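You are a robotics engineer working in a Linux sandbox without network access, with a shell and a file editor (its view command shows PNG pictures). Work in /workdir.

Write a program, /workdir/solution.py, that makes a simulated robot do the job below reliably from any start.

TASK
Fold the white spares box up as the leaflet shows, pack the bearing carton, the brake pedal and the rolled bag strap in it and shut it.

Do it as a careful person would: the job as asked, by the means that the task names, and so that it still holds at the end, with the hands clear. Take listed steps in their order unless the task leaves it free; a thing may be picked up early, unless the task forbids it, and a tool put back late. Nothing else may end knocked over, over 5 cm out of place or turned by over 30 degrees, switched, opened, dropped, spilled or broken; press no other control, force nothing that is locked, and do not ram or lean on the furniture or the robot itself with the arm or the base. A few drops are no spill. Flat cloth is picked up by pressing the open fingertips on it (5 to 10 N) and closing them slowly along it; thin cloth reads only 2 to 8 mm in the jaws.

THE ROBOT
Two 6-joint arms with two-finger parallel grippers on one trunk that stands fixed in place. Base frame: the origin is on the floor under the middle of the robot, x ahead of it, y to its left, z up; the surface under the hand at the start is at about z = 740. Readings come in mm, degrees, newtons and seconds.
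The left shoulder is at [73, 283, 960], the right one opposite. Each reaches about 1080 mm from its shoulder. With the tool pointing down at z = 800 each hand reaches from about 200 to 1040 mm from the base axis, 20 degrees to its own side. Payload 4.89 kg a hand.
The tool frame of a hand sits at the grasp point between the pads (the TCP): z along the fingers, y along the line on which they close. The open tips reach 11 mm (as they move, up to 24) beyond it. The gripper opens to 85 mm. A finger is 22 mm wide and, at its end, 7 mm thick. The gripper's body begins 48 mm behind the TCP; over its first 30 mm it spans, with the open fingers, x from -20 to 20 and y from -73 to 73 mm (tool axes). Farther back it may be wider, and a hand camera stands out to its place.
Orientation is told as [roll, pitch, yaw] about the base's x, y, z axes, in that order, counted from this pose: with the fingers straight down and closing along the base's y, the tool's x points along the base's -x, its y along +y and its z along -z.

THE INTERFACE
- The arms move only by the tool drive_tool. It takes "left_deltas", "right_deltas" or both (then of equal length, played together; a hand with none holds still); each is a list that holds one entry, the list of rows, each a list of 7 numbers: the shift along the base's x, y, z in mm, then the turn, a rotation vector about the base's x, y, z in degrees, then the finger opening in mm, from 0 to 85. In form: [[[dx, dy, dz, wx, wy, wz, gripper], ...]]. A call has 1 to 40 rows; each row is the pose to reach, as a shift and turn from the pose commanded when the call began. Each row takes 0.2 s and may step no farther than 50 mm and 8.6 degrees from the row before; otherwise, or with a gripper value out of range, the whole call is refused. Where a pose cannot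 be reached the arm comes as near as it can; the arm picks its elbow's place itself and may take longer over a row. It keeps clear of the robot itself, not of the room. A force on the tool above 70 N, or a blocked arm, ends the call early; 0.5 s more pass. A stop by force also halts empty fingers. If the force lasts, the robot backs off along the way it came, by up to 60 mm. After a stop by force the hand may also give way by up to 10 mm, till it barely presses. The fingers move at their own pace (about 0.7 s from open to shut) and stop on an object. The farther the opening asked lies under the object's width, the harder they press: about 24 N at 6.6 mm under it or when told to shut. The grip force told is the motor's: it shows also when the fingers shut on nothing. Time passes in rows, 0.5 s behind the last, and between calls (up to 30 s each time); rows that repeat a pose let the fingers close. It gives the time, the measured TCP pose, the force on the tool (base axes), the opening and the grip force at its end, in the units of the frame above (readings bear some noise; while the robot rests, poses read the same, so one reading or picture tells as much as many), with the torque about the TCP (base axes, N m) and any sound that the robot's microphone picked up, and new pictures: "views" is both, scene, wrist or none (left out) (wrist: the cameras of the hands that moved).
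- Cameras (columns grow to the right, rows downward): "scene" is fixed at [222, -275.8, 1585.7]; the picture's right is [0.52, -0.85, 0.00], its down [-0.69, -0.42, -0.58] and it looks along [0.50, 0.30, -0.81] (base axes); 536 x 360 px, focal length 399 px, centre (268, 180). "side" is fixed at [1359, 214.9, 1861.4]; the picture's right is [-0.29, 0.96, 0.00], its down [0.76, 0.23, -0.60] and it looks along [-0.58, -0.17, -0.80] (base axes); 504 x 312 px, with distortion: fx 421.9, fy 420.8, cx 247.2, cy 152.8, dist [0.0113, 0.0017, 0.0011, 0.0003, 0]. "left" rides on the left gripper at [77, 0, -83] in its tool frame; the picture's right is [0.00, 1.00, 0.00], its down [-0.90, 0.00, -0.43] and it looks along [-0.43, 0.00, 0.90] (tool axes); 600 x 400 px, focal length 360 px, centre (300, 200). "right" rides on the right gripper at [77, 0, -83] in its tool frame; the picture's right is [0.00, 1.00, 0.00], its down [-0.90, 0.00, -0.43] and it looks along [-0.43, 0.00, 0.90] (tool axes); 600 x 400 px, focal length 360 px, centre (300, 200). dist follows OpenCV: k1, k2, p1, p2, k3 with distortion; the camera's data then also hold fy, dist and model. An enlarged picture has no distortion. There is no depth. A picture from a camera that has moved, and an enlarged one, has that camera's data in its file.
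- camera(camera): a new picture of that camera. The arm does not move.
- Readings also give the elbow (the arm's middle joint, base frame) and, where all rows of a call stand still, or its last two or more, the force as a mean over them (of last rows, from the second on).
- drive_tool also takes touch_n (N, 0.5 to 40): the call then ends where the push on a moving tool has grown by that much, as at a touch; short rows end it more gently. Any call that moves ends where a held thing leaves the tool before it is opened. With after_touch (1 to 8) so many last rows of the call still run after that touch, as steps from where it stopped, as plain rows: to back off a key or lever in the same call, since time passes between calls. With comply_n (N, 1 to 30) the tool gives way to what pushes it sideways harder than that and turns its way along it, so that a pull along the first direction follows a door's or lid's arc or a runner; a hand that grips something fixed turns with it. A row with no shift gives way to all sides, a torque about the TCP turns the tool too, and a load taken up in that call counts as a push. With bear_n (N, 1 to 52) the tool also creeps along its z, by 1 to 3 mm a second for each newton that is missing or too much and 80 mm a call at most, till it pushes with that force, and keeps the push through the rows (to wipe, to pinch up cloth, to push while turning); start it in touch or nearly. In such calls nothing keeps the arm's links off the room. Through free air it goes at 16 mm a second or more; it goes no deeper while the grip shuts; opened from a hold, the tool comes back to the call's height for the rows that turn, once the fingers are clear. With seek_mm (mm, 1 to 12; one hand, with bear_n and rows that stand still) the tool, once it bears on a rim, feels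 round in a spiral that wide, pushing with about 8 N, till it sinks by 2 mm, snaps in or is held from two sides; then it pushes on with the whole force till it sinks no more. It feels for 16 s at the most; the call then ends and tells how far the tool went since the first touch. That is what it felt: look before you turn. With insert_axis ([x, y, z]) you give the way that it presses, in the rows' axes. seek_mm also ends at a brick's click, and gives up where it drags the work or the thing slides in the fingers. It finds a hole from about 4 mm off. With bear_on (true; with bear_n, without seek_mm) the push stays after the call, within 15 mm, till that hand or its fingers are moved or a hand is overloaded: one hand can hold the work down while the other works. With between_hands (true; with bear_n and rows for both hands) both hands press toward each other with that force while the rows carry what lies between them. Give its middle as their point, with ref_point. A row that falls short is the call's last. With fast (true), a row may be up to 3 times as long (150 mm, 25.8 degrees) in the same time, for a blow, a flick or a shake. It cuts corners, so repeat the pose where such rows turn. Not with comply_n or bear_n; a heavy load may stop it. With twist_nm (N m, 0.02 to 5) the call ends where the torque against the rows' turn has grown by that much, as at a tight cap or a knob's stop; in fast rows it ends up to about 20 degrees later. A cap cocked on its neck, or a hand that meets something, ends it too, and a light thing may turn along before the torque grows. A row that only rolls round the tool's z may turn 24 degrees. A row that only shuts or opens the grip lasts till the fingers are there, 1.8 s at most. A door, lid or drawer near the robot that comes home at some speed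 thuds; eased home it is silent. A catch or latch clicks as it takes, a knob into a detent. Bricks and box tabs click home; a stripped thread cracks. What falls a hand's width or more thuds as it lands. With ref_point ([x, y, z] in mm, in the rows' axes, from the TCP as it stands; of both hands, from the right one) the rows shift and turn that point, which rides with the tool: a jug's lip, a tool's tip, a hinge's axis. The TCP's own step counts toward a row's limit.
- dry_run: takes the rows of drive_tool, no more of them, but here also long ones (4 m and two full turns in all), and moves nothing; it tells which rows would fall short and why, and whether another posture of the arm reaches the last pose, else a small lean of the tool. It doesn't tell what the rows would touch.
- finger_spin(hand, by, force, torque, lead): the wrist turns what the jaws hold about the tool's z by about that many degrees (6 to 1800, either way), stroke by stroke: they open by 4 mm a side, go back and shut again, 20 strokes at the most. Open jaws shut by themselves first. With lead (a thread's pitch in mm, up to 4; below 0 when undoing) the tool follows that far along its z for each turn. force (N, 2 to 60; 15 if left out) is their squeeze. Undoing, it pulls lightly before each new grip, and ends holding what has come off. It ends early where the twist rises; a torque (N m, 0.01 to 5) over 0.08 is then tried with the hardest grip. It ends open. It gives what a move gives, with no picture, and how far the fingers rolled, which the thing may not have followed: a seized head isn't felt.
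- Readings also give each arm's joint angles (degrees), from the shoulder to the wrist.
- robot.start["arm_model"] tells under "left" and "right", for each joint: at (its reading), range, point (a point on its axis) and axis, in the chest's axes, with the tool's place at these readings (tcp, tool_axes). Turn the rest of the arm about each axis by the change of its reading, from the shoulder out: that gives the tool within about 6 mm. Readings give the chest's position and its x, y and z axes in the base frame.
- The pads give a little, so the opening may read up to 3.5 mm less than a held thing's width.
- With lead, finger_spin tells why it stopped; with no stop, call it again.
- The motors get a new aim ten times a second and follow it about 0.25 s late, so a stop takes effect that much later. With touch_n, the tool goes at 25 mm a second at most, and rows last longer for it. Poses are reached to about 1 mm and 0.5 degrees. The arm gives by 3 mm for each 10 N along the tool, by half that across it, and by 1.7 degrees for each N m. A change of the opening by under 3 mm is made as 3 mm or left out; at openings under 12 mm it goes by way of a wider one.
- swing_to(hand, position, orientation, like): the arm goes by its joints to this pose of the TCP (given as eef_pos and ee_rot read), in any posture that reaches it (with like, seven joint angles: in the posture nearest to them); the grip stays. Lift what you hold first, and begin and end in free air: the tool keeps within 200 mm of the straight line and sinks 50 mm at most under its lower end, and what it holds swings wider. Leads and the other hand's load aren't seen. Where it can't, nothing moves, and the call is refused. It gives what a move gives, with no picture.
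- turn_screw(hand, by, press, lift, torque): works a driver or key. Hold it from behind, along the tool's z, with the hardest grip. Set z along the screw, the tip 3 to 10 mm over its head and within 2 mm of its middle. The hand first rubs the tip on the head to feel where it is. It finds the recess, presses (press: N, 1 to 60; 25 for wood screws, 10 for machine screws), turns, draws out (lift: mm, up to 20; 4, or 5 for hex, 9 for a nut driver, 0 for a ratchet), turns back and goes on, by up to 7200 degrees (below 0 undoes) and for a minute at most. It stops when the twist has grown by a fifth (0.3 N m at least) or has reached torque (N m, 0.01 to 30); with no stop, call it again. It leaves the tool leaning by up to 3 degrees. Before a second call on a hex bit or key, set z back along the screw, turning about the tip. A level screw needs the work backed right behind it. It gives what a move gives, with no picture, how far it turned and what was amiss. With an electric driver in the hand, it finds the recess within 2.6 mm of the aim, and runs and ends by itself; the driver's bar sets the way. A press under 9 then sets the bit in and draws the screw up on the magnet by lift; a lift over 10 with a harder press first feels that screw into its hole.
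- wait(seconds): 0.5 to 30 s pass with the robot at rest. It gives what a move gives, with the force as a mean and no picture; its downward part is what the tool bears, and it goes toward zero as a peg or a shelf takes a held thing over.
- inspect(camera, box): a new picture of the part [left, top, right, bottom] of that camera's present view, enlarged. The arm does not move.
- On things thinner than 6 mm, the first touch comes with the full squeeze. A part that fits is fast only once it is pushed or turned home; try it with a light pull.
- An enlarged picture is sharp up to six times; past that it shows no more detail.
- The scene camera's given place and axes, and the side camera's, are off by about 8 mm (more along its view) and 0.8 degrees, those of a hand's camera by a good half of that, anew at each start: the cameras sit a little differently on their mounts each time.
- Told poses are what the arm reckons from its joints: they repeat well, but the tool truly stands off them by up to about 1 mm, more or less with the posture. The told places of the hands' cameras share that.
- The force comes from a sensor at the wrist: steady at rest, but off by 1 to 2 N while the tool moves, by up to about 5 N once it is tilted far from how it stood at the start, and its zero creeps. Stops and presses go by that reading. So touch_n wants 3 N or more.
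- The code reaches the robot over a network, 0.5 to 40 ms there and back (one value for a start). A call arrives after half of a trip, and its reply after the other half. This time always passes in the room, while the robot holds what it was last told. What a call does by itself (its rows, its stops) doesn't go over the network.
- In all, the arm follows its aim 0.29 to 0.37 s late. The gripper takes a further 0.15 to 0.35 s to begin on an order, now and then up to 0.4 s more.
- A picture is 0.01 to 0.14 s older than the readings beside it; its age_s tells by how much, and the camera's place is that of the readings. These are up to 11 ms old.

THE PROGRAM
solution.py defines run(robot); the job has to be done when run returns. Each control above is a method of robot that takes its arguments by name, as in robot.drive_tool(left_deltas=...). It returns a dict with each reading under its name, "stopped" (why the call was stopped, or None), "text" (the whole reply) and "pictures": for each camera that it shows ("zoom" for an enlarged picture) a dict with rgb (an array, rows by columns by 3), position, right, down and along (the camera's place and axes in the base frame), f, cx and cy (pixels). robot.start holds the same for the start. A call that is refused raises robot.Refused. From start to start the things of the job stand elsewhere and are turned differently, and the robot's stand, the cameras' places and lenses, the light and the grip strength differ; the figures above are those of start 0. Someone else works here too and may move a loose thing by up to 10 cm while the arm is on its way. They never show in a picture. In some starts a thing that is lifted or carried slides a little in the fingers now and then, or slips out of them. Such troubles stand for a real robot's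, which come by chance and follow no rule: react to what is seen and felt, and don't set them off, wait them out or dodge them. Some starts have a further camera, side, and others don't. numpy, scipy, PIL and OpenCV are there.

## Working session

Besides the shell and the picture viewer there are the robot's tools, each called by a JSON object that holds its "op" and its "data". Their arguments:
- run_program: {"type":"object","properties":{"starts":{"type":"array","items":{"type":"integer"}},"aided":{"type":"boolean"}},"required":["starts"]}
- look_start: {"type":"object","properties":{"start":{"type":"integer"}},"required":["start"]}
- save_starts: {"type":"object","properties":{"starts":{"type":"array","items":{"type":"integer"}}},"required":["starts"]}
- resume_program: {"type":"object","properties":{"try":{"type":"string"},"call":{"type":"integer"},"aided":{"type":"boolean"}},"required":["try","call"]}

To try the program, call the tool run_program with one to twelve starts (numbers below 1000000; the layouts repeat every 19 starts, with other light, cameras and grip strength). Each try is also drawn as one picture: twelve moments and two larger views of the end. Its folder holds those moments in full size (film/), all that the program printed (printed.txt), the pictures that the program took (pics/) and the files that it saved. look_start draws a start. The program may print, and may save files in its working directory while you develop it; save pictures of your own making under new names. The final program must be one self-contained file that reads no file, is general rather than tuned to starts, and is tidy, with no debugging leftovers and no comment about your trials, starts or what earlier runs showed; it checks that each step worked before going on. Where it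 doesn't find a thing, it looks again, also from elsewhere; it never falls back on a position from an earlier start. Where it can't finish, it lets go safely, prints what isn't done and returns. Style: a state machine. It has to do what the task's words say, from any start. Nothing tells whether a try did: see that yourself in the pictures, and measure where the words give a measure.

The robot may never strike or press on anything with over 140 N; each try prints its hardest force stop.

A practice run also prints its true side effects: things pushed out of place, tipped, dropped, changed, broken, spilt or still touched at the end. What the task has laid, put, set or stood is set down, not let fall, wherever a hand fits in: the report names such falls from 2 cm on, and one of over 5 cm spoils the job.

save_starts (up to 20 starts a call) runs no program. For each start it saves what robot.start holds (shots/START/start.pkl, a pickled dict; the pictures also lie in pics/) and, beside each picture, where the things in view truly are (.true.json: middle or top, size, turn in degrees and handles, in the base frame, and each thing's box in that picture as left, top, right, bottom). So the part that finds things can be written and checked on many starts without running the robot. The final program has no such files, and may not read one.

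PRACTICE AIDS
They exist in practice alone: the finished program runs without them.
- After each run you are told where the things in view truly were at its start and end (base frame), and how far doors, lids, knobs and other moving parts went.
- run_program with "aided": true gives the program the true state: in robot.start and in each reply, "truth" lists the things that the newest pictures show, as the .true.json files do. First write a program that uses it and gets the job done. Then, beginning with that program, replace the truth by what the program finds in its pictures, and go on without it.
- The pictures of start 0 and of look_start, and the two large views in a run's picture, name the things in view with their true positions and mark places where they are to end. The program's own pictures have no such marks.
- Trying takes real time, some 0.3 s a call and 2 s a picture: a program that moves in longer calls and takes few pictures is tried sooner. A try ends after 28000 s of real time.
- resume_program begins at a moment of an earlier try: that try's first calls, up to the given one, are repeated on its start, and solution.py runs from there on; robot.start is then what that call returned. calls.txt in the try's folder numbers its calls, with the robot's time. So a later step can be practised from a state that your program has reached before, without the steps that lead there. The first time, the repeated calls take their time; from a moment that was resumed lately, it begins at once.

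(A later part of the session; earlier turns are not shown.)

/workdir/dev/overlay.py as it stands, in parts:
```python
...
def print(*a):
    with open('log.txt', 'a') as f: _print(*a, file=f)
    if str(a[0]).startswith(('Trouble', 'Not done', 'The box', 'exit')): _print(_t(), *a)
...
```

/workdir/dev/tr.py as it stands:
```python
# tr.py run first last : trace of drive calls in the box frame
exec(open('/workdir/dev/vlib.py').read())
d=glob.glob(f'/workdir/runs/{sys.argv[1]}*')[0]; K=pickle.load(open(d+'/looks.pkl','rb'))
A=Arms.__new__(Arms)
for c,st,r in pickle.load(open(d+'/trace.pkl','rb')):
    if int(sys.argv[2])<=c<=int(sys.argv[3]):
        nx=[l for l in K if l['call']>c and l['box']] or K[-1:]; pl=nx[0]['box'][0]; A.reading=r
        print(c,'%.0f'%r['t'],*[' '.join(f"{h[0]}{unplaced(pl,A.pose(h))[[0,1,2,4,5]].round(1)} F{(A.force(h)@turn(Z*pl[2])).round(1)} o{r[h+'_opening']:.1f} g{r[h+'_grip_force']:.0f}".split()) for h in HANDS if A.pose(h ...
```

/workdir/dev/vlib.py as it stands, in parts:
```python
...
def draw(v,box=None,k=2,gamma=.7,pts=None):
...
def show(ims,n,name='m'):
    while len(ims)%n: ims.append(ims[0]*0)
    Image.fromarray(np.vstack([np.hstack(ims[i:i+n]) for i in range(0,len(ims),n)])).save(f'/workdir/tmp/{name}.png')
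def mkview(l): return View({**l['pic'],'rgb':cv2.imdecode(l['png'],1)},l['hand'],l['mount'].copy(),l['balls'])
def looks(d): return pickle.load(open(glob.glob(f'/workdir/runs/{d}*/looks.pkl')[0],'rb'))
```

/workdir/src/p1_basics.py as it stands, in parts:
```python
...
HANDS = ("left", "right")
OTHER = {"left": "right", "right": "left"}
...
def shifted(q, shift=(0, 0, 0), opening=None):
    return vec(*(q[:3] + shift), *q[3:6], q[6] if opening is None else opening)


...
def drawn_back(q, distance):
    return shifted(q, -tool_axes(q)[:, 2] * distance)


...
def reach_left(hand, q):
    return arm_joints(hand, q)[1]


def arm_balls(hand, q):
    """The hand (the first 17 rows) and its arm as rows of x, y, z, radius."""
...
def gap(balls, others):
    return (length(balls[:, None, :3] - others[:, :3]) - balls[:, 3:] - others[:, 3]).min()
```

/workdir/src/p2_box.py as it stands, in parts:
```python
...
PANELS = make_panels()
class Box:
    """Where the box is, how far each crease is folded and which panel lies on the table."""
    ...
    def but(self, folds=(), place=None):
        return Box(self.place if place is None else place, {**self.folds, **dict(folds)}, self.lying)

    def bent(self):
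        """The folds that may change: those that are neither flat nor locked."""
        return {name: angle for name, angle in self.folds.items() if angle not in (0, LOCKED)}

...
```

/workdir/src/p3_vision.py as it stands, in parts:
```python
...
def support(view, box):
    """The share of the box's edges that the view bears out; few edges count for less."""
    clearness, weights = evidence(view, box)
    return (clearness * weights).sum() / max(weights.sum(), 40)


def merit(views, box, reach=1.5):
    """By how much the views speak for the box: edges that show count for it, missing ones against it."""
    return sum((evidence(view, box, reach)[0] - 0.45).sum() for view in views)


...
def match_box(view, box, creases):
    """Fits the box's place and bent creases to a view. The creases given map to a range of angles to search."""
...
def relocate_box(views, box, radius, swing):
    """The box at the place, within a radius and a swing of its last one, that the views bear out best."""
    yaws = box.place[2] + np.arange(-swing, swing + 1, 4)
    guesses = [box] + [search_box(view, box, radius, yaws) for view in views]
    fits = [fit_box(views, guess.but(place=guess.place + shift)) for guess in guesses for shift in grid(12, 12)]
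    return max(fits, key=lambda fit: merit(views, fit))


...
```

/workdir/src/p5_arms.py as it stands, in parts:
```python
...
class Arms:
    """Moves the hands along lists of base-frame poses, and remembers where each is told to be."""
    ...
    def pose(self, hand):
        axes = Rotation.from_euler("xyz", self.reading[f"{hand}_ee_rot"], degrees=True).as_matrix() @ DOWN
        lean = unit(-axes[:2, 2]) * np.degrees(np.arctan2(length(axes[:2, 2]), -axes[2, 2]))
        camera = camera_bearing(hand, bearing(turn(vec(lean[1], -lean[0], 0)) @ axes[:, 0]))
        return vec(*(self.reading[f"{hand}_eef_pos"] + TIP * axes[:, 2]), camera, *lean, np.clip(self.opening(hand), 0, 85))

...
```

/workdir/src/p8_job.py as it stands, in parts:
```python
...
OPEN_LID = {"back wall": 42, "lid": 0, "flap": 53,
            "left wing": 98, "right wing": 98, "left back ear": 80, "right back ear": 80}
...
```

```bash
cd /workdir && tail -5 runs/047_start33/log.txt | cut -c1-220; for s in 29 30 33; do echo; sed -n '/ears -> crease/,/check_front ->/p' runs/047_start$s/log.txt | grep -v "hold \|loc#.* l s" | sed 's/lbe[0-9]* //; s/rbe[0-9]* //; s/true d.*yaw[^ ]*//' | cut -c1-130; done; cat > tmp/a.py <<'E'
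import sys; sys.path.insert(0,"/workdir/dev")
from vlib import *
l=looks('047_start33')[-1]; v=mkview(l); box=Box(*l['box']); cr=l['creases']
ms=[match_box(v,box.but(f),cr) for f in l['shapes']]+[match_box(v,relocate_box([v],box.but(f),45,8),cr) for f in l['shapes']]
for m in ms: print(round(merit([v],m)),round(support(v,m),2),m.place,{k:round(a) for k,a in m.bent().items()})
T={k:t['now'] for k,t in l['truth'].items() if 'now' in t and k in PANELS}; print(T, l['truth']['white spares box'])
show([draw(v,max(ms,key=lambda m:merit([v],m)),1.3,1),draw(v,box.but({**OPEN_LID,**{k:a for k,a in T.items() if k in OPEN_LID}}),1.3,1)],2)
E
python3 tmp/a.py
```

```text
Trouble while shutting the lid: FAULT shut:1688.
[733 1741] ===== recover -> None cpu4
[737 1755] loc#129 l s0.87 [-0.4 -0.8  0. ] bw95 fl90 li85 | true d[0.2 0.2] yaw+0.1 bw49 fl51 fw89 iw91 lbe87 lfe90 ls90 lw98 li32 rw98 wt88
[739 1760] ===== check_shut -> done cpu1
The box is folded, packed and shut.

[293 643] ===== ears -> crease_top cpu4
[296 648] loc#56 r s0.85 [-1.9 -0.5  0.1]  |  lfe80 ls88 rfe80 rs86
[306 672] loc#58 r s0.82 [-0.4  1.8  0.5]  |  lfe80 ls88 rfe80 rs86
[313 684] lift_edge r wall top True level -1.3
[324 699] loc#60 r s0.93 [0.2 0.5 0.2] wt17 |  lfe80 ls88 rfe80 rs86 wt18
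[325 701] ===== crease_top -> raise_front cpu8
Trouble while folding the front wall: FAULT raise_front:1504.
[345 742] ===== recover -> None cpu4
[355 761] loc#66 r s0.93 [0.5 0.1 0.2] wt17 |  lfe80 ls88 rfe80 rs86 wt18
[364 786] loc#67 r s0.73 [ 0.8 -0.4  0.1] fw44 wt32 |  fw44 lfe81 ls85 rfe81 rs84 wt31
[365 793] ===== raise_front -> roll_front cpu7
[373 828] lock_front 0 clicks TROUBLE >>
Trouble while folding the front wall: FAULT lock_front:1558 roll_front:1541.
[391 865] ===== recover -> None cpu4
[401 885] loc#73 r s0.86 [ 3.7 -4.4  0.3] fw59 iw62 wt57 |  fw89 iw98 lfe90 ls90 rfe90 rs90 wt80
[417 949] lock_front 0 clicks  >>
[418 950] ===== roll_front -> check_front cpu2
[425 969] ===== check_front -> gather cpu3

[282 625] ===== ears -> crease_top cpu6
[285 631] loc#56 r s0.89 [-4.  -2.9  0.1]  |  lfe83 ls87 rfe78 rs86
[295 654] loc#58 r s0.80 [-1.3 -1.  -0.1]  |  lfe83 ls87 rfe78 rs86
[296 657] lift_edge r wall top TROUBLE level -1.1
Trouble while folding the front wall: FAULT lift_edge:1177 crease_top:1479.
[314 694] ===== recover -> None cpu4
[317 699] loc#63 r s0.89 [-1.6 -1.   0.1]  |  lfe83 ls87 rfe78 rs86
[327 717] loc#65 r s0.78 [-1.3 -0.6  0. ]  |  lfe83 ls87 rfe78 rs86
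[334 729] lift_edge r wall top True level -1.1
[345 744] loc#67 r s0.91 [-1.7 -1.5 -0. ] wt17 |  lfe83 ls87 rfe78 rs86 wt17
[346 746] ===== crease_top -> raise_front cpu3
Trouble while folding the front wall: FAULT raise_front:1507.
[369 803] ===== recover -> None cpu4
[379 823] loc#73 r s0.89 [ 5.1  8.  -0.1] fw57 iw63 wt55 |  fw50 lfe84 ls86 rfe82 rs83 wt20
[380 830] ===== raise_front -> roll_front cpu7
[386 863] lock_front 0 clicks TROUBLE >>
Trouble while folding the front wall: FAULT lock_front:1550 roll_front:1541.
[404 903] ===== recover -> None cpu4
[414 922] loc#79 r s0.80 [-9.2 -4.1  0. ] fw90 iw90 wt90 |  fw52 iw12 lfe85 ls87 rfe85 rs87 wt38
[415 929] ===== roll_front -> check_front cpu6
[422 949] ===== check_front -> roll_front cpu3

[283 642] ===== ears -> crease_top cpu3
[286 648] loc#54 r s0.90 [-0.1 -0.7 -0. ]  |  lfe80 ls86 rfe80 rs86
[296 667] loc#56 r s0.83 [0.9 0.5 0. ]  |  lfe80 ls86 rfe80 rs86
[303 680] lift_edge r wall top True level -0.2
[314 697] loc#58 r s0.97 [ 1.7  0.1 -0.2] wt17 |  lfe80 ls86 rfe80 rs86 wt18
[315 698] ===== crease_top -> raise_front cpu3
Trouble while folding the front wall: FAULT travel:1069 locate:1112 locate:1828 look_at_front:1487 raise_front:1509.
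[339 759] ===== recover -> None cpu4
[349 780] loc#64 r s0.77 [2.  0.9 0.2] fw50 wt22 |  fw51 lfe82 ls84 rfe82 rs84 wt20
[350 787] ===== raise_front -> roll_front cpu6
[358 823] lock_front 0 clicks TROUBLE >>
Trouble while folding the front wall: FAULT lock_front:1558 roll_front:1541.
[376 861] ===== recover -> None cpu4
[386 882] loc#70 r s1.00 [29.  19.5 -0. ] fw54 iw65 wt52 |  fw89 iw98 lfe90 ls91 rfe90 rs91 wt80
[396 927] lock_front 0 clicks TROUBLE >>
Trouble while folding the front wall: the inner wall did not swing in.
[414 966] ===== recover -> None cpu4
[424 987] loc#76 r s0.81 [ 4.2 -2.7  0. ] fw59 iw62 wt57 |  fw89 iw85 lfe90 ls90 rfe90 rs90 wt94
[440 1054] lock_front 0 clicks  >>
[441 1055] ===== roll_front -> check_front cpu2
[448 1075] ===== check_front -> gather cpu3
122 0.87 [581.7   15.   -56.06] {'back wall': 95, 'lid': 85}
105 0.87 [581.56  14.75 -56.01] {'back wall': 45, 'lid': 40, 'flap': 46, 'right back ear': 85, 'right wing': 106, 'left back ear': 86, 'left wing': 98}
97 0.84 [581.8   14.94 -56.03] {'back wall': 64, 'lid': 6, 'flap': 53, 'right back ear': 85, 'right wing': 100, 'left back ear': 86, 'left wing': 100}
120 0.87 [581.74  15.04 -56.1 ] {'back wall': 95, 'lid': 85}
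100 0.86 [581.74  14.94 -56.01] {'back wall': 55, 'lid': 19, 'flap': 53, 'right back ear': 85, 'right wing': 96, 'left back ear': 86, 'left wing': 103}
92 0.84 [581.72  14.89 -56.04] {'back wall': 68, 'lid': -3, 'flap': 53, 'right back ear': 85, 'right wing': 100, 'left back ear': 86, 'left wing': 100}
{'left wing': 98.3, 'flap': 51.4, 'left side': 90.2, 'left back ear': 86.9, 'lid': 32.2, 'left front ear': 89.6, 'wall top': 87.8, 'back wall': 48.9, 'inner wall': 91.3, 'front wall': 89.3, 'right wing': 97.9} {'name': 'white spares box', 'centre': [582.0, 15.0, 741.0], 'size': [183.0, 133.0, 3.0], 'yaw': -56.0, 'tilt': 0, 'foot_top_z': [740.0, 743.0]}
```

View /workdir/tmp/m.png

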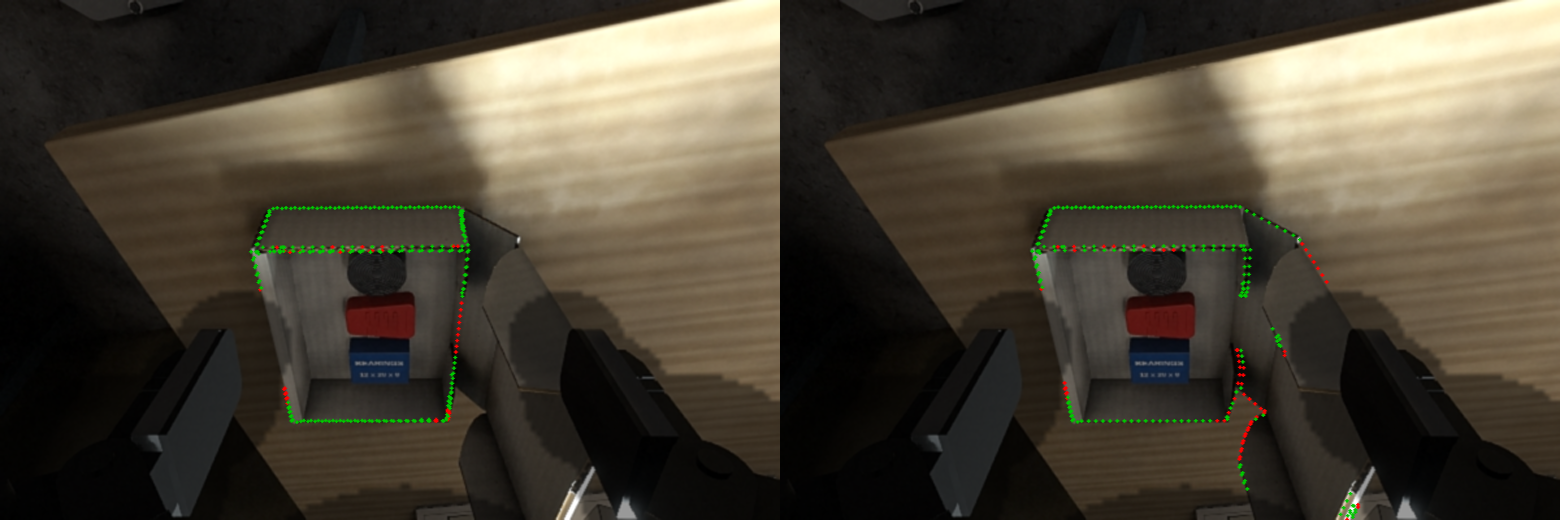

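```bash
cd /workdir && python3 dev/tr.py 047_start30 452 460 | cut -c1-220; python3 - <<'E'
import sys; sys.path.insert(0,"/workdir/dev")
from vlib import *
T=pickle.load(open('/workdir/runs/047_start30/trace.pkl','rb'))
a=Arms.__new__(Arms); a.reading=T[-1][2]
P={h:a.pose(h) for h in HANDS}; print(P); print(gap(*(arm_balls(h,P[h]) for h in HANDS)))
for h in HANDS:
    q=P[h]; o=arm_balls(OTHER[h],P[OTHER[h]])
    print(h,[[ (round(gap(arm_balls(h,x),o)),round(reach_left(h,x))) for x in (f,shifted(f*(1,1,1,1,l,l,1),Z*50))] for l in (1,.3) for f in (drawn_back(q,30),shifted(q,Z*30))])
E
```

```text
452 1026 l[ 0.4 34.2 7.2 -0.5 28.2] F[-2.6 -3.9 31.6] o0.0 g26 r[ 3.6 -83.7 45. 0.2 -50. ] F[-0.5 -3.5 1.3] o39.3 g0  fw69 iw13 lfe87 ls87 rfe87 rs86 wt46
453 1029 l[ 0.1 40.2 7.1 -0.5 27.4] F[-3.1 9.2 27.6] o0.0 g26 r[ 3.4 -36.7 61.4 0.2 -49. ] F[ 0. -11.2 -2.7] o39.9 g4  fw103 iw12 lfe150 ls72 rfe149 rs72 wt38
454 1034 l[ 0.1 40.2 7. -0.5 27.3] F[-2.4 9.5 27.5] o0.0 g26 r[ 3.5 -11.4 31.5 0.1 -27.5] F[ -0. -13.4 8.9] o37.2 g5  fw142 iw10 lfe89 rfe88 wt35
455 1037 l[ 0.1 40. 7. -0.5 27.3] F[-2.9 9.1 27. ] o0.0 g25 r[ 3.5 -10.3 18.8 -0.1 1. ] F[ 0.5 -7.5 16.1] o29.6 g6  fw145 iw10 lfe89 rfe87 wt51
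457 1055 l[ 0.3 36.6 7.8 -0.5 28. ] F[-3.1 -2.9 3.8] o0.0 g26 r[ 3.8 -9.3 23.3 0. -1.4] F[0.5 2.5 1.2] o0.0 g29 stopped in row 5 (right hand): fw129 iw17 lfe86 ls17 rfe85 rs17 wt70
458 1056 l[ 0.3 36.1 7.3 -0.3 27.6] F[-4.5 0.8 35.3] o0.0 g26 r[ 3.8 -11.8 22. 0. -1. ] F[ 0.9 14.7 17.8] o0.0 g29  fw128 iw13 lfe84 ls17 rfe82 rs17 wt80
459 1058 l[ 0.3 36.1 7.3 -0.4 27.6] F[-4.6 0.7 35.5] o0.0 g26 r[ 3.7 -11.7 22.5 0.1 -1.1] F[-0.1 3.4 2.8] o0.0 g29  fw128 iw16 lfe83 ls17 rfe82 rs17 wt77
{'left': array([593.93,  23.28, 747.31,  34.62,  22.45,  16.06,   0.  ]), 'right': array([556.55,  -6.8 , 762.5 , 304.9 ,  -0.84,  -0.71,   0.  ])}
-1.9164856069364689
left [[(15, 200), (1, 192)], [(1, 207), (-13, 198)], [(15, 200), (-18, 231)], [(1, 207), (-32, 236)]]
right [[(-9, 282), (15, 271)], [(-10, 282), (14, 270)], [(-9, 282), (14, 267)], [(-10, 282), (13, 266)]]
```

```bash
cd /workdir; ls; wc -l src/*
```

```text
dev
pics
runs
shots
solution.py
src
start0
tmp
  188 src/p1_basics.py
  121 src/p2_box.py
  188 src/p3_vision.py
  163 src/p4_table.py
  106 src/p5_arms.py
  253 src/p6_paths.py
  279 src/p7_worker.py
  479 src/p8_job.py
 1777 total
```

```bash
cd /workdir; cat src/p8_job.py
```

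```text
# ---------------------------------------------------------------- the job

EARS = {sign: {f"{side} back ear": 1, f"{side} front ear": -1} for sign, side in SIDE_NAME.items()}
FLAT_FRONT = {"front wall": 0, "wall top": 0, "inner wall": 0,
              "left side": 86, "right side": 86, "left front ear": 79, "right front ear": 79}
CREASED_FRONT = {**FLAT_FRONT, "wall top": 19}
RAISED_FRONT = {**FLAT_FRONT, "front wall": 46, "wall top": 30}
CURLED_FRONT = {**FLAT_FRONT, "front wall": 51, "wall top": 54, "inner wall": 32}
SPRUNG_FRONT = {**FLAT_FRONT, "front wall": 53, "wall top": 57, "inner wall": 62}
OPEN_LID = {"back wall": 42, "lid": 0, "flap": 53,
            "left wing": 98, "right wing": 98, "left back ear": 80, "right back ear": 80}
SPRUNG_LID = {**OPEN_LID, "back wall": 52, "lid": 52}
LOCKED_FRONT, LOCKED_LID = dict.fromkeys(FLAT_FRONT, LOCKED), dict.fromkeys(OPEN_LID, LOCKED)
INSIDE = vec(78, 48)
ABOVE_FRONT = pose((0, -235, 170), 360)
BEFORE_FRONT = pose((0, -160, 90), 360, -90, 45, 36)
SIDE_STANDS, EAR_STANDS, WING_STANDS = 86, 62, 89


def in_zone(zone, place):
    return map_value(np.float32(zone), put(place, np.zeros(3))) > 0.5


class Job(Worker):
    """The steps of the job. Each checks its own result and returns the name of the next."""

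    def survey(self):
        """Finds the blank, the spares and the free table, and trues up the hand cameras on the blank."""
        views = [view for number in range(len(OVERVIEWS)) for view in self.overview(number)]
        for view in views:
            self.box = search_box(view, Box((680, 50, 0)), 280, np.arange(-235, 125, 4))
            self.box = fit_box([view], self.box, reaches=(16, 10, 6, 4, 3))
            if evidence(view, self.box, 3)[0].sum() > 280:
                break
        else:
            raise Trouble("the flat box was not found")
        self.whites = {hand: card_colour([view for view in views if view.hand == hand], self.box) for hand in HANDS}
        self.find_spares([spare for spare in SPARES if not self.sight(spare, views)])
        self.table = Table(views, self.box, self.spares)
        for hand in HANDS:
            self.rest(OTHER[hand])
            views += self.calibrate(hand, [view for view in views if view.hand == hand])
        self.rest(*HANDS)
        for spare in SPARES:
            self.sight(spare, views, 30)
        self.table = Table(views, self.box, self.spares)
        self.site = choose_site(self.table)
        return "first_side"

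    def calibrate(self, hand, earlier):
        """Fits a camera's mount to views of the blank from all round, and returns the new views."""
        views, middle = [], put(self.box.place, BLANK_MIDDLE)
        for camera, height in ((90, 300), (150, 380), (210, 260), (270, 300))[::1 if hand == "left" else -1]:
            poses = (viewing(middle, height + extra, camera + swing, tilt)
                     for extra, swing, tilt in itertools.product((0, 80, 160), (0, 25, -25), (22, 32, 12)))
            for q in poses:
                if margin(self.table, hand, [q]) > 10 and margin(self.table, hand, self.way(hand, q)) > 5:
                    self.travel(hand, q)
                    views.append(self.look(hand))
                    break
        self.box = fit_box(earlier + views, self.box, mounts=[self.mounts[hand]], reaches=(16, 10, 6, 4, 3, 2))
        if len(views) < 2 or min(support(view, self.box) for view in views) < FOUND:
            raise Trouble(f"the {hand} camera's views of the blank do not agree")
        self.whites[hand] = card_colour(views, self.box)
        return views

    def clear(self, zone):
        """Parks the spares that lie in a zone and are not packed."""
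        for spare in SPARES:
            if in_zone(zone, self.spares[spare]) and not self.packed(spare) and not self.park(spare, zone):
                raise Trouble(f"there is no way to move the {spare.name}")
        self.rest(*HANDS)

    def swept(self, places):
        """The part of the table that the blank covers at these places."""
        outline = Box((0, 0, 0)).points("corners") - Z * TABLE_Z
        return np.any([footprint(put(place, outline), 50) for place in places], 0)

    def first_side(self):
        """Folds one side where the blank lies, so that there is a wall to slide it by."""
        options = []
        for sign in [sign for sign in SIDES if self.box.folds[SIDES[sign].name] > 25] or SIDES:
            fold, slide = plan_first_side(self.table, self.box.place, sign), plan_slide(self.table, self.box.place, self.site, sign)
            options.append((min(fold[0], slide[0]), sign, fold, slide))
        room, sign, fold, slide = max(options, key=lambda option: option[0])
        if room < 0:
            return "drag"
        _, worker, camera, hold = fold
        self.clear(self.swept(slide[3]) | footprint(put(self.box.place, WORK_AREA), 60))
        self.hold(OTHER[worker], hold)
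        self.fold(worker, SIDES[sign], camera, 165, 35, 30, SIDE_STANDS, EARS[sign])
        self.rest(*HANDS)
        return "slide"

    def drag(self):
        """Draws a blank that lies too awkwardly for any fold toward the site, under one fingertip."""
        shift = put(self.site, BLANK_MIDDLE) - put(self.box.place, BLANK_MIDDLE)
        shift *= min(1, 80 / max(1, length(shift)))
        self.clear(self.swept([self.box.place, self.box.place + shift]))
        holds = [(hand, holding(0, 50, local_camera(hand, self.box.place, toward - self.box.place[2]), lean))
                 for hand in HANDS for toward in (150, 210) for lean in (0, HOLD_LEAN)]
        hand, q = max(holds, key=lambda hold: min(30, margin(self.table, hold[0], [placed(self.box.place, hold[1])])))
        self.hold(hand, q, press=4)
        self.arms.go({hand: [shifted(self.arms.aims[hand], shift)]}, 8)
        self.box = self.box.but(place=self.box.place + shift)
        self.rest(hand)
        self.find_box()
        self.rest(*HANDS)
        return "first_side"

    def slide(self):
        """Slides the blank by its standing side to where both arms reach it well."""
        sign = max(SIDES, key=lambda sign: self.box.folds[SIDES[sign].name])
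        room, hand, camera, places = plan_slide(self.table, self.box.place, self.site, sign)
        if room < -8:
            raise Trouble("there is no room to slide the blank")
        self.clear(self.swept(places))
        grip = on_side(sign, camera, 44)
        self.approach(hand, grip)
        self.pinch(hand, grip)
        error = self.box.place - places[0]
        places = [place + error * share for place, share in zip(places, np.linspace(1, 0, len(places)))]
        self.arms.go({hand: [placed(place, shifted(grip, opening=0)) for place in places]}, 15, 4)
        self.box = self.box.but(place=self.site)
        self.move(hand, [grip], settle=2)
        self.approach(hand, grip, height=220)
        if not self.at_site():
            raise Trouble("the blank did not follow the hand")
        self.clear(footprint(put(self.site, self.work_area), 50))
        return "second_side"

    def at_site(self):
        return np.all(np.abs(self.box.place - self.site) < (20, 20, 6))

    def hold_for_side(self, sign):
        """Holds the base for work on a side, and returns the hand that is free for it."""
        worker = SIDE_NAME[sign]
        self.rest(worker)
        self.hold(OTHER[worker], holding(-25 * sign, 0, 270 - 90 * sign))
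        return worker

    def second_side(self):
        sign = min(SIDES, key=lambda sign: self.box.folds[SIDES[sign].name])
        self.fold(self.hold_for_side(sign), SIDES[sign], 270, 165, 35, 30, SIDE_STANDS, EARS[sign])
        self.rest(*HANDS)
        return "ears"

    def ears(self):
        for sign in SIDES:
            hand, camera = self.hold_for_side(sign), 270 + 90 * sign
            above = pose((sign * SIDE_X, 0, 0), camera)
            for extra in (0, 8, 16):
                self.approach(hand, above, dict.fromkeys(EARS[sign], (-55, 100)), 170)
                ears = {name: end for name, end in EARS[sign].items() if self.box.folds[name] < EAR_STANDS}
                if not ears:
                    break
                for name, end in ears.items():
                    self.turn_ear(hand, sign, end, camera, self.box.folds[name] - 14, 155 + extra)
                    self.box = self.box.but({name: 79})
            else:
                raise Trouble("an ear does not stay folded")
        self.rest(*HANDS)
        return "crease_top"

    def turn_ear(self, hand, sign, end, camera, start, top):
        q = behind_ear(sign, end, camera, start)
        self.move(hand, [at_height(q, 80), q], 40)
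        self.move(hand, [behind_ear(sign, end, camera, angle) for angle in np.linspace(start, top, 19)], settle=1)
        back = [behind_ear(sign, end, camera, angle) for angle in np.linspace(top, 65, 7)]
        self.move(hand, back + [at_height(back[-1], 80)], 20)

    def crease_top(self):
        """Breaks in the crease of the wall top; else all the bending would go to the inner wall's, close by."""
        for preload in (7, 8, 10, 12):
            self.look_at_front()
            if self.box.folds["wall top"] > 13:
                return "raise_front"
            self.hold("left", holding(0, -77, 90))
            self.approach("right", TOP_OF_FRONT.at_edge(360, TOP_OF_FRONT.depth + 7))
            self.lift_edge("right", TOP_OF_FRONT, 360, 65, 18, preload)
            self.move("right", [pose((0, -185, 90), 360), ABOVE_FRONT], 20)
            self.box = self.box.but(CREASED_FRONT)
            self.hold("left", holding(0, 35, 90), press=14)
        raise Trouble("the wall top does not stay creased")

    def look_at_front(self):
        shapes = FLAT_FRONT, CREASED_FRONT, RAISED_FRONT, CURLED_FRONT, SPRUNG_FRONT, LOCKED_FRONT
        self.locate("right", ABOVE_FRONT, shapes=shapes)

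    def hold_for_front(self):
        if self.here("left")[2] > 20:
            self.hold("left", holding(0, 35, 90), press=14)
            self.look_at_front()

    def raise_front(self):
        """Slips the lower finger under the inner wall's raised edge and lifts."""
        self.hold_for_front()
        start = scooping(0, 110, 45)
        arc = [scooping(angle, 83 - angle / 8, 45 - 0.3 * max(0, angle - 30)) for angle in range(10, 111, 10)]
        for _ in range(3):
            if self.box.folds["front wall"] > 30:
                return "roll_front"
            self.move("right", [BEFORE_FRONT, standing(start, 35)])
            self.move("right", [standing(start, 1), standing(scooping(0, 86, 45), 1)], 8)
            self.move("right", arc, 6)
            self.arms.wait(5)
            self.move("right", [scooping(*back) for back in ((80, 73, 30), (60, 76, 35), (45, 85, 40), (42, 112, 45))], 12)
            self.move("right", [BEFORE_FRONT])
            self.box = self.box.but(RAISED_FRONT)
            self.look_at_front()
        raise Trouble("the front wall does not stay raised")

    def check_front(self):
        """The front wall stays upright only if the inner wall's tabs sit in their slots."""
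        self.look_from_left({"front wall": (39, 90)}, (LOCKED_FRONT, SPRUNG_FRONT))
        if self.box.folds["front wall"] < 75:
            self.box = self.box.but(SPRUNG_FRONT)
            self.rest("left")
            return "roll_front"
        self.box = self.box.but(LOCKED_FRONT)
        return "gather"

    def look_from_left(self, creases, shapes):
        """Looks at the whole box aslant, which shows how high its parts stand."""
        self.rise("right")
        self.rest(*HANDS)
        self.locate("left", viewing(vec(-50, 20, 0), 270, 180, 38), creases, shapes)

    def roll_front(self):
        """Rolls the wall top and the inner wall over the ears."""
        self.hold_for_front()
        if self.box.folds["front wall"] > 75:
            return "check_front"
        self.move("right", [BEFORE_FRONT])
        self.move("right", [pushing(38, 108), pushing(40, 95), pushing(50, 78)], 12)
        self.move("right", [pushing(angle, 78) for angle in range(60, 91, 10)], 6)
        self.move("right", [rolling(80, 45, 3, 32, 44), rolling(78, 70, 3, 28, 30), rolling(76, 90, 3, 24, 25),
                            rolling(76, 105, 3, 22, 22), rolling(89, 95, 5, 22, 21), rolling(89, 96, 20, 25, 19)], 3)
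        self.move("right", [rolling(90, 98, 40, 31, 15), rolling(90, 98, 56, 38, 11)], 2, 3)
        self.arms.wait(15)
        self.box = self.box.but(CURLED_FRONT)
        self.lock_front()
        return "check_front"

    def lock_front(self):
        """Pinches the inner wall against the front wall and pushes it down until its tabs click into their slots."""
        def astride_wall(height, opening=0):
            return pose((0, -EAR_Y, height), 360, opening=opening)

        self.arms.clicks = 0
        self.move("right", [astride_wall(14)], 2, 3, settle=4)
        for height in (18, 22, 26, 30):
            if self.arms.opening("right") > 11:
                self.move("right", [astride_wall(height)], 2, settle=2)
        if not 6 < self.arms.opening("right") <= 11:
            raise Trouble("the inner wall did not swing in")
        for path in ((0,), (26, 0), (30, -4)):
            if self.arms.clicks < 2:
                self.move("right", [astride_wall(height) for height in path], 1.5, settle=2)
        self.move("right", [astride_wall(10)], 3)
        self.move("right", [astride_wall(10, 36)], settle=2)
        self.rise("right")
        self.move("right", [pose((0, -62, 80), 360), pose((0, -62, 54), 360)])
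        self.move("right", [pose((0, -62, 38), 360)], 2, settle=2)

    def gather(self):
        """Brings the spares that lie behind the lid or far off beside the tray, while the lid is still flat."""
        self.work_area = LID_AREA
        for spare in SPARES:
            self.bring_near(spare)
        self.rest("left")
        return "back_wall"

    def handy(self, spare):
        return handiness(self.site, put(self.spares[spare], np.zeros(3))) > 0

    def bring_near(self, spare):
        if not self.handy(spare):
            self.park(spare, handiness(self.site, MAP_POINTS) < 10)

    def back_wall(self):
        """Creases the back wall by tipping the tray up while the lid is held flat."""
        self.hold("right", holding(30, 186, 360))
        self.box.lying = "back wall"
        for top in (93, 100, 100):
            tilt = self.look_at_tray()
            if tilt > 34:
                return "wings_and_flap"
            self.pinch("left", on_tray(tilt, 36))
            self.move("left", [on_tray(angle, 0) for angle in np.linspace(tilt, top, 24)])
            self.arms.wait(15)
            self.move("left", [on_tray(angle, 0) for angle in np.linspace(top, 47, 12)])
            self.box = self.box.but({"back wall": 45})
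            self.move("left", [on_tray(47, 36)], settle=2)
        raise Trouble("the back wall does not stay folded")

    def look_at_tray(self):
        """Brings the left hand above the left side and returns how far the tray is tipped."""
        above = pose(on_tray(self.box.folds["back wall"], 0)[:3], 90, opening=36)
        self.approach("left", above, {"back wall": (0, 70)}, 170)
        return self.box.folds["back wall"]

    def wings_and_flap(self):
        """With the box lying on its lid: the wings are bent to stand, the flap only so far that it will spring."""
        if self.here("right")[2] > 20:
            self.hold("right", holding(30, 186, 360))
        self.fold("left", WINGS[-1], 270, 168, 29, 25, WING_STANDS)
        self.fold("left", FLAP, 180, 104, 27, 0, 42)
        self.rest(*HANDS)
        self.hold("left", holding(-30, 186, 180))
        self.fold("right", WINGS[1], 270, 168, 29, 25, WING_STANDS)
        self.rest("right")
        return "stand_up"

    def stand_up(self):
        """Tips the tray back onto its base, which raises the lid."""
        if self.box.lying != "base":
            tilt = self.look_at_tray()
            self.pinch("left", on_tray(tilt, 36))
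            self.move("left", [on_tray(angle, 0) for angle in np.linspace(tilt, 0, 13)])
            self.box.lying = "base"
            self.move("left", [on_tray(0, 36)], settle=2)
        self.look_inside()
        return "pack"

    def look_inside(self):
        self.rest("left")
        self.approach("right", pose((0, -10, 0), 270, opening=85), {"back wall": (25, 70)}, 230)

    def packed(self, spare):
        corners = seen_from(self.box.place, put(self.spares[spare], spare.solid))
        return self.box.folds["front wall"] == LOCKED and np.all(np.abs(corners[:, :2] - (0, 2)) < INSIDE + 1)

    def pack(self):
        self.look_inside()
        for _ in range(3 * len(SPARES)):
            waiting = [spare for spare in SPARES if spare in self.unsettled or not self.packed(spare)]
            if waiting:
                self.pack_one(max(waiting, key=lambda spare: (self.floor(self.spares[spare]), self.handy(spare))))
        self.look_inside()
        view = self.look("right")
        for spare in SPARES:
            if not (self.sight(spare, [view], 30) and self.packed(spare)):
                raise Trouble(f"the {spare.name} is not in the box")
        return "shut"

    def pack_one(self, spare):
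        """Carries a spare into the box. If no hand can take it there, it is first set down elsewhere."""
        goals = self.free_places(spare)
        if not goals and not self.floor(self.spares[spare]):
            self.unsettled.update(filter(self.packed, SPARES))
            return
        if not self.floor(self.spares[spare]):
            self.bring_near(spare)
        if self.carry(spare, goals, CARD, (0, 15)):
            return
        if self.packed(spare):
            self.unsettled.discard(spare)
        elif not self.park(spare, False):
            raise Trouble(f"there is no way to move the {spare.name}")

    def free_places(self, spare):
        """Places in the box at which a spare keeps clear of the walls and the others, beginning at its own slot."""
        others = [seen_from(self.box.place, put(place, other.solid))
                  for other, place in self.spares.items() if other is not spare]
        places = []
        for shift in sorted(range(-108, 109, 3), key=abs):
            slot = spare.slot + shift * X
            own = put(slot, spare.solid) - Z * TABLE_Z
            gaps = [max(*(own.min(0) - other.max(0)), *(other.min(0) - own.max(0))) for other in others]
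            if min(gaps) > 4 and np.abs(own[:, 0]).max() < INSIDE[0] - 1:
                places.append(vec(*put(self.box.place, slot * (1, 1, 0))[:2], self.box.place[2] + slot[2]))
        return places

    def shut(self):
        """The left hand brings the lid over; the right one folds the flap in behind the front wall and presses."""
        self.approach("right", pose((0, -40, 0), 360), {"back wall": (25, 95), "lid": (0, 60)}, 200)
        wall, lid = self.box.folds["back wall"], self.box.folds["back wall"] + self.box.folds["lid"]
        self.hold("right", holding(0, -62, 270, 35, WALL_HEIGHT + CARD), press=8)
        start = behind_lid(wall, lid, 123)
        self.travel("left", placed(self.box.place, shifted(start, -25 * spoke(lid + 90))))
        self.move("left", [behind_lid(*angles) for angles in np.linspace((wall - 2, lid - 2), (90, max(lid, 90)), 11)], 10)
        over = [behind_lid(90, angle, 105 - 0.6 * (angle - 90)) for angle in np.linspace(max(lid, 90), 150, 13)]
        self.move("left", over[:-2], 10)
        self.box = self.box.but({"back wall": 52, "lid": 28})
        self.move("right", [shifted(self.here("right"), Z * 12), pose((0, -130, 70), 270, -90, 35), pose((0, -130, 130), 360, -90, 15, 48)])
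        self.move("left", over[-2:], 10)
        self.move("right", [shifted(tucking(27, 55), Z * 30), tucking(27, 55)], 12)
        self.move("left", [shifted(self.here("left"), (0, 10, 15)), behind_box(85, 70), behind_box(85, 36), behind_box(67.5, 36)], 10)
        tuck = [tucking(*angles) for angles in ((26, 70), (25, 90), (23, 108), (16, 106), (11.5, 103))]
        self.lower_lid(tuck + [on_lid(ajar) for ajar in (11.5, 6, 1)])
        self.move("left", [behind_box(85, 36)])
        return "check_shut"

    def lower_lid(self, path):
        free = self.force("right")
        for q in path:
            self.move("right", [q], 3, 3, settle=1)
            if length(self.force("right") - free) > 16:
                raise Trouble("the lid does not go down freely")
        self.box = self.box.but(LOCKED_LID)
        self.arms.wait(10)
        self.rise("right", 100)

    def check_shut(self):
        self.arms.wait(10)
        self.look_from_left({"back wall": (39, 90), "lid": (0, 96)}, (LOCKED_LID, SPRUNG_LID, OPEN_LID))
        self.rest("left")
        ajar = 180 - self.box.folds["back wall"] - self.box.folds["lid"]
        return "done" if ajar < 6 else "press_lid" if ajar < 25 else "shut"

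    def press_lid(self):
        """Presses home a lid whose flap is tucked in but part way."""
        self.travel("right", placed(self.box.place, at_height(on_lid(12), HOVER)))
        self.lower_lid([on_lid(ajar) for ajar in (25, 18, 12, 6, 1)])
        return "check_shut"

    def recover(self):
        """After trouble: lets go, and finds the box and the spares anew."""
        self.let_go()
        if self.site is not None:
            self.rest(*HANDS)
            self.find_box()
            views = self.overview(0)
            for spare in SPARES:
                self.sight(spare, views)
            self.rest(*HANDS)
            sides_up = min(self.box.folds[side.name] for side in SIDES.values()) > 70
            if sides_up and self.box.lying == "base" and self.box.folds["lid"] < 15 and not self.at_site():
                self.slide()
            if sides_up and self.box.folds["right wing"] < WING_STANDS:
                self.clear(footprint(put(self.box.place, self.work_area), 35))


STILL_TO_DO = {
    "survey": "finding the box and the spares",
    "first_side": "folding the sides",
    "drag": "folding the sides",
    "slide": "folding the second side",
    "second_side": "folding the second side",
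    "ears": "folding the ears",
    "crease_top": "folding the front wall",
    "raise_front": "folding the front wall",
    "roll_front": "folding the front wall",
    "check_front": "folding the front wall",
    "gather": "bringing the spares near",
    "back_wall": "folding the back wall",
    "wings_and_flap": "folding the lid's wings and flap",
    "stand_up": "standing the box on its base",
    "pack": "packing the spares",
    "shut": "shutting the lid",
    "press_lid": "shutting the lid",
    "check_shut": "shutting the lid",
}
AFTER_TROUBLE = {"shut": "check_shut", "press_lid": "check_shut"}
MOST_ATTEMPTS = 6


def run(robot):
    job, state = Job(robot), "survey"
    attempts, troubled = dict.fromkeys(STILL_TO_DO, 0), False
    while state != "done" and attempts[state] < MOST_ATTEMPTS:
        attempts[state] += 1
        try:
            if troubled:
                job.recover()
            state, troubled = getattr(job, state)(), False
        except (Trouble, robot.Refused) as trouble:
            print(f"Trouble while {STILL_TO_DO[state]}: {trouble}.")
            state, troubled = AFTER_TROUBLE.get(state, state), True
    if state == "done":
        print("The box is folded, packed and shut.")
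        return
    try:
        job.let_go()
    except (Trouble, robot.Refused) as trouble:
        print(f"Trouble while letting go: {trouble}.")
    print(f"Not done: {STILL_TO_DO[state]} and all that follows.")
```

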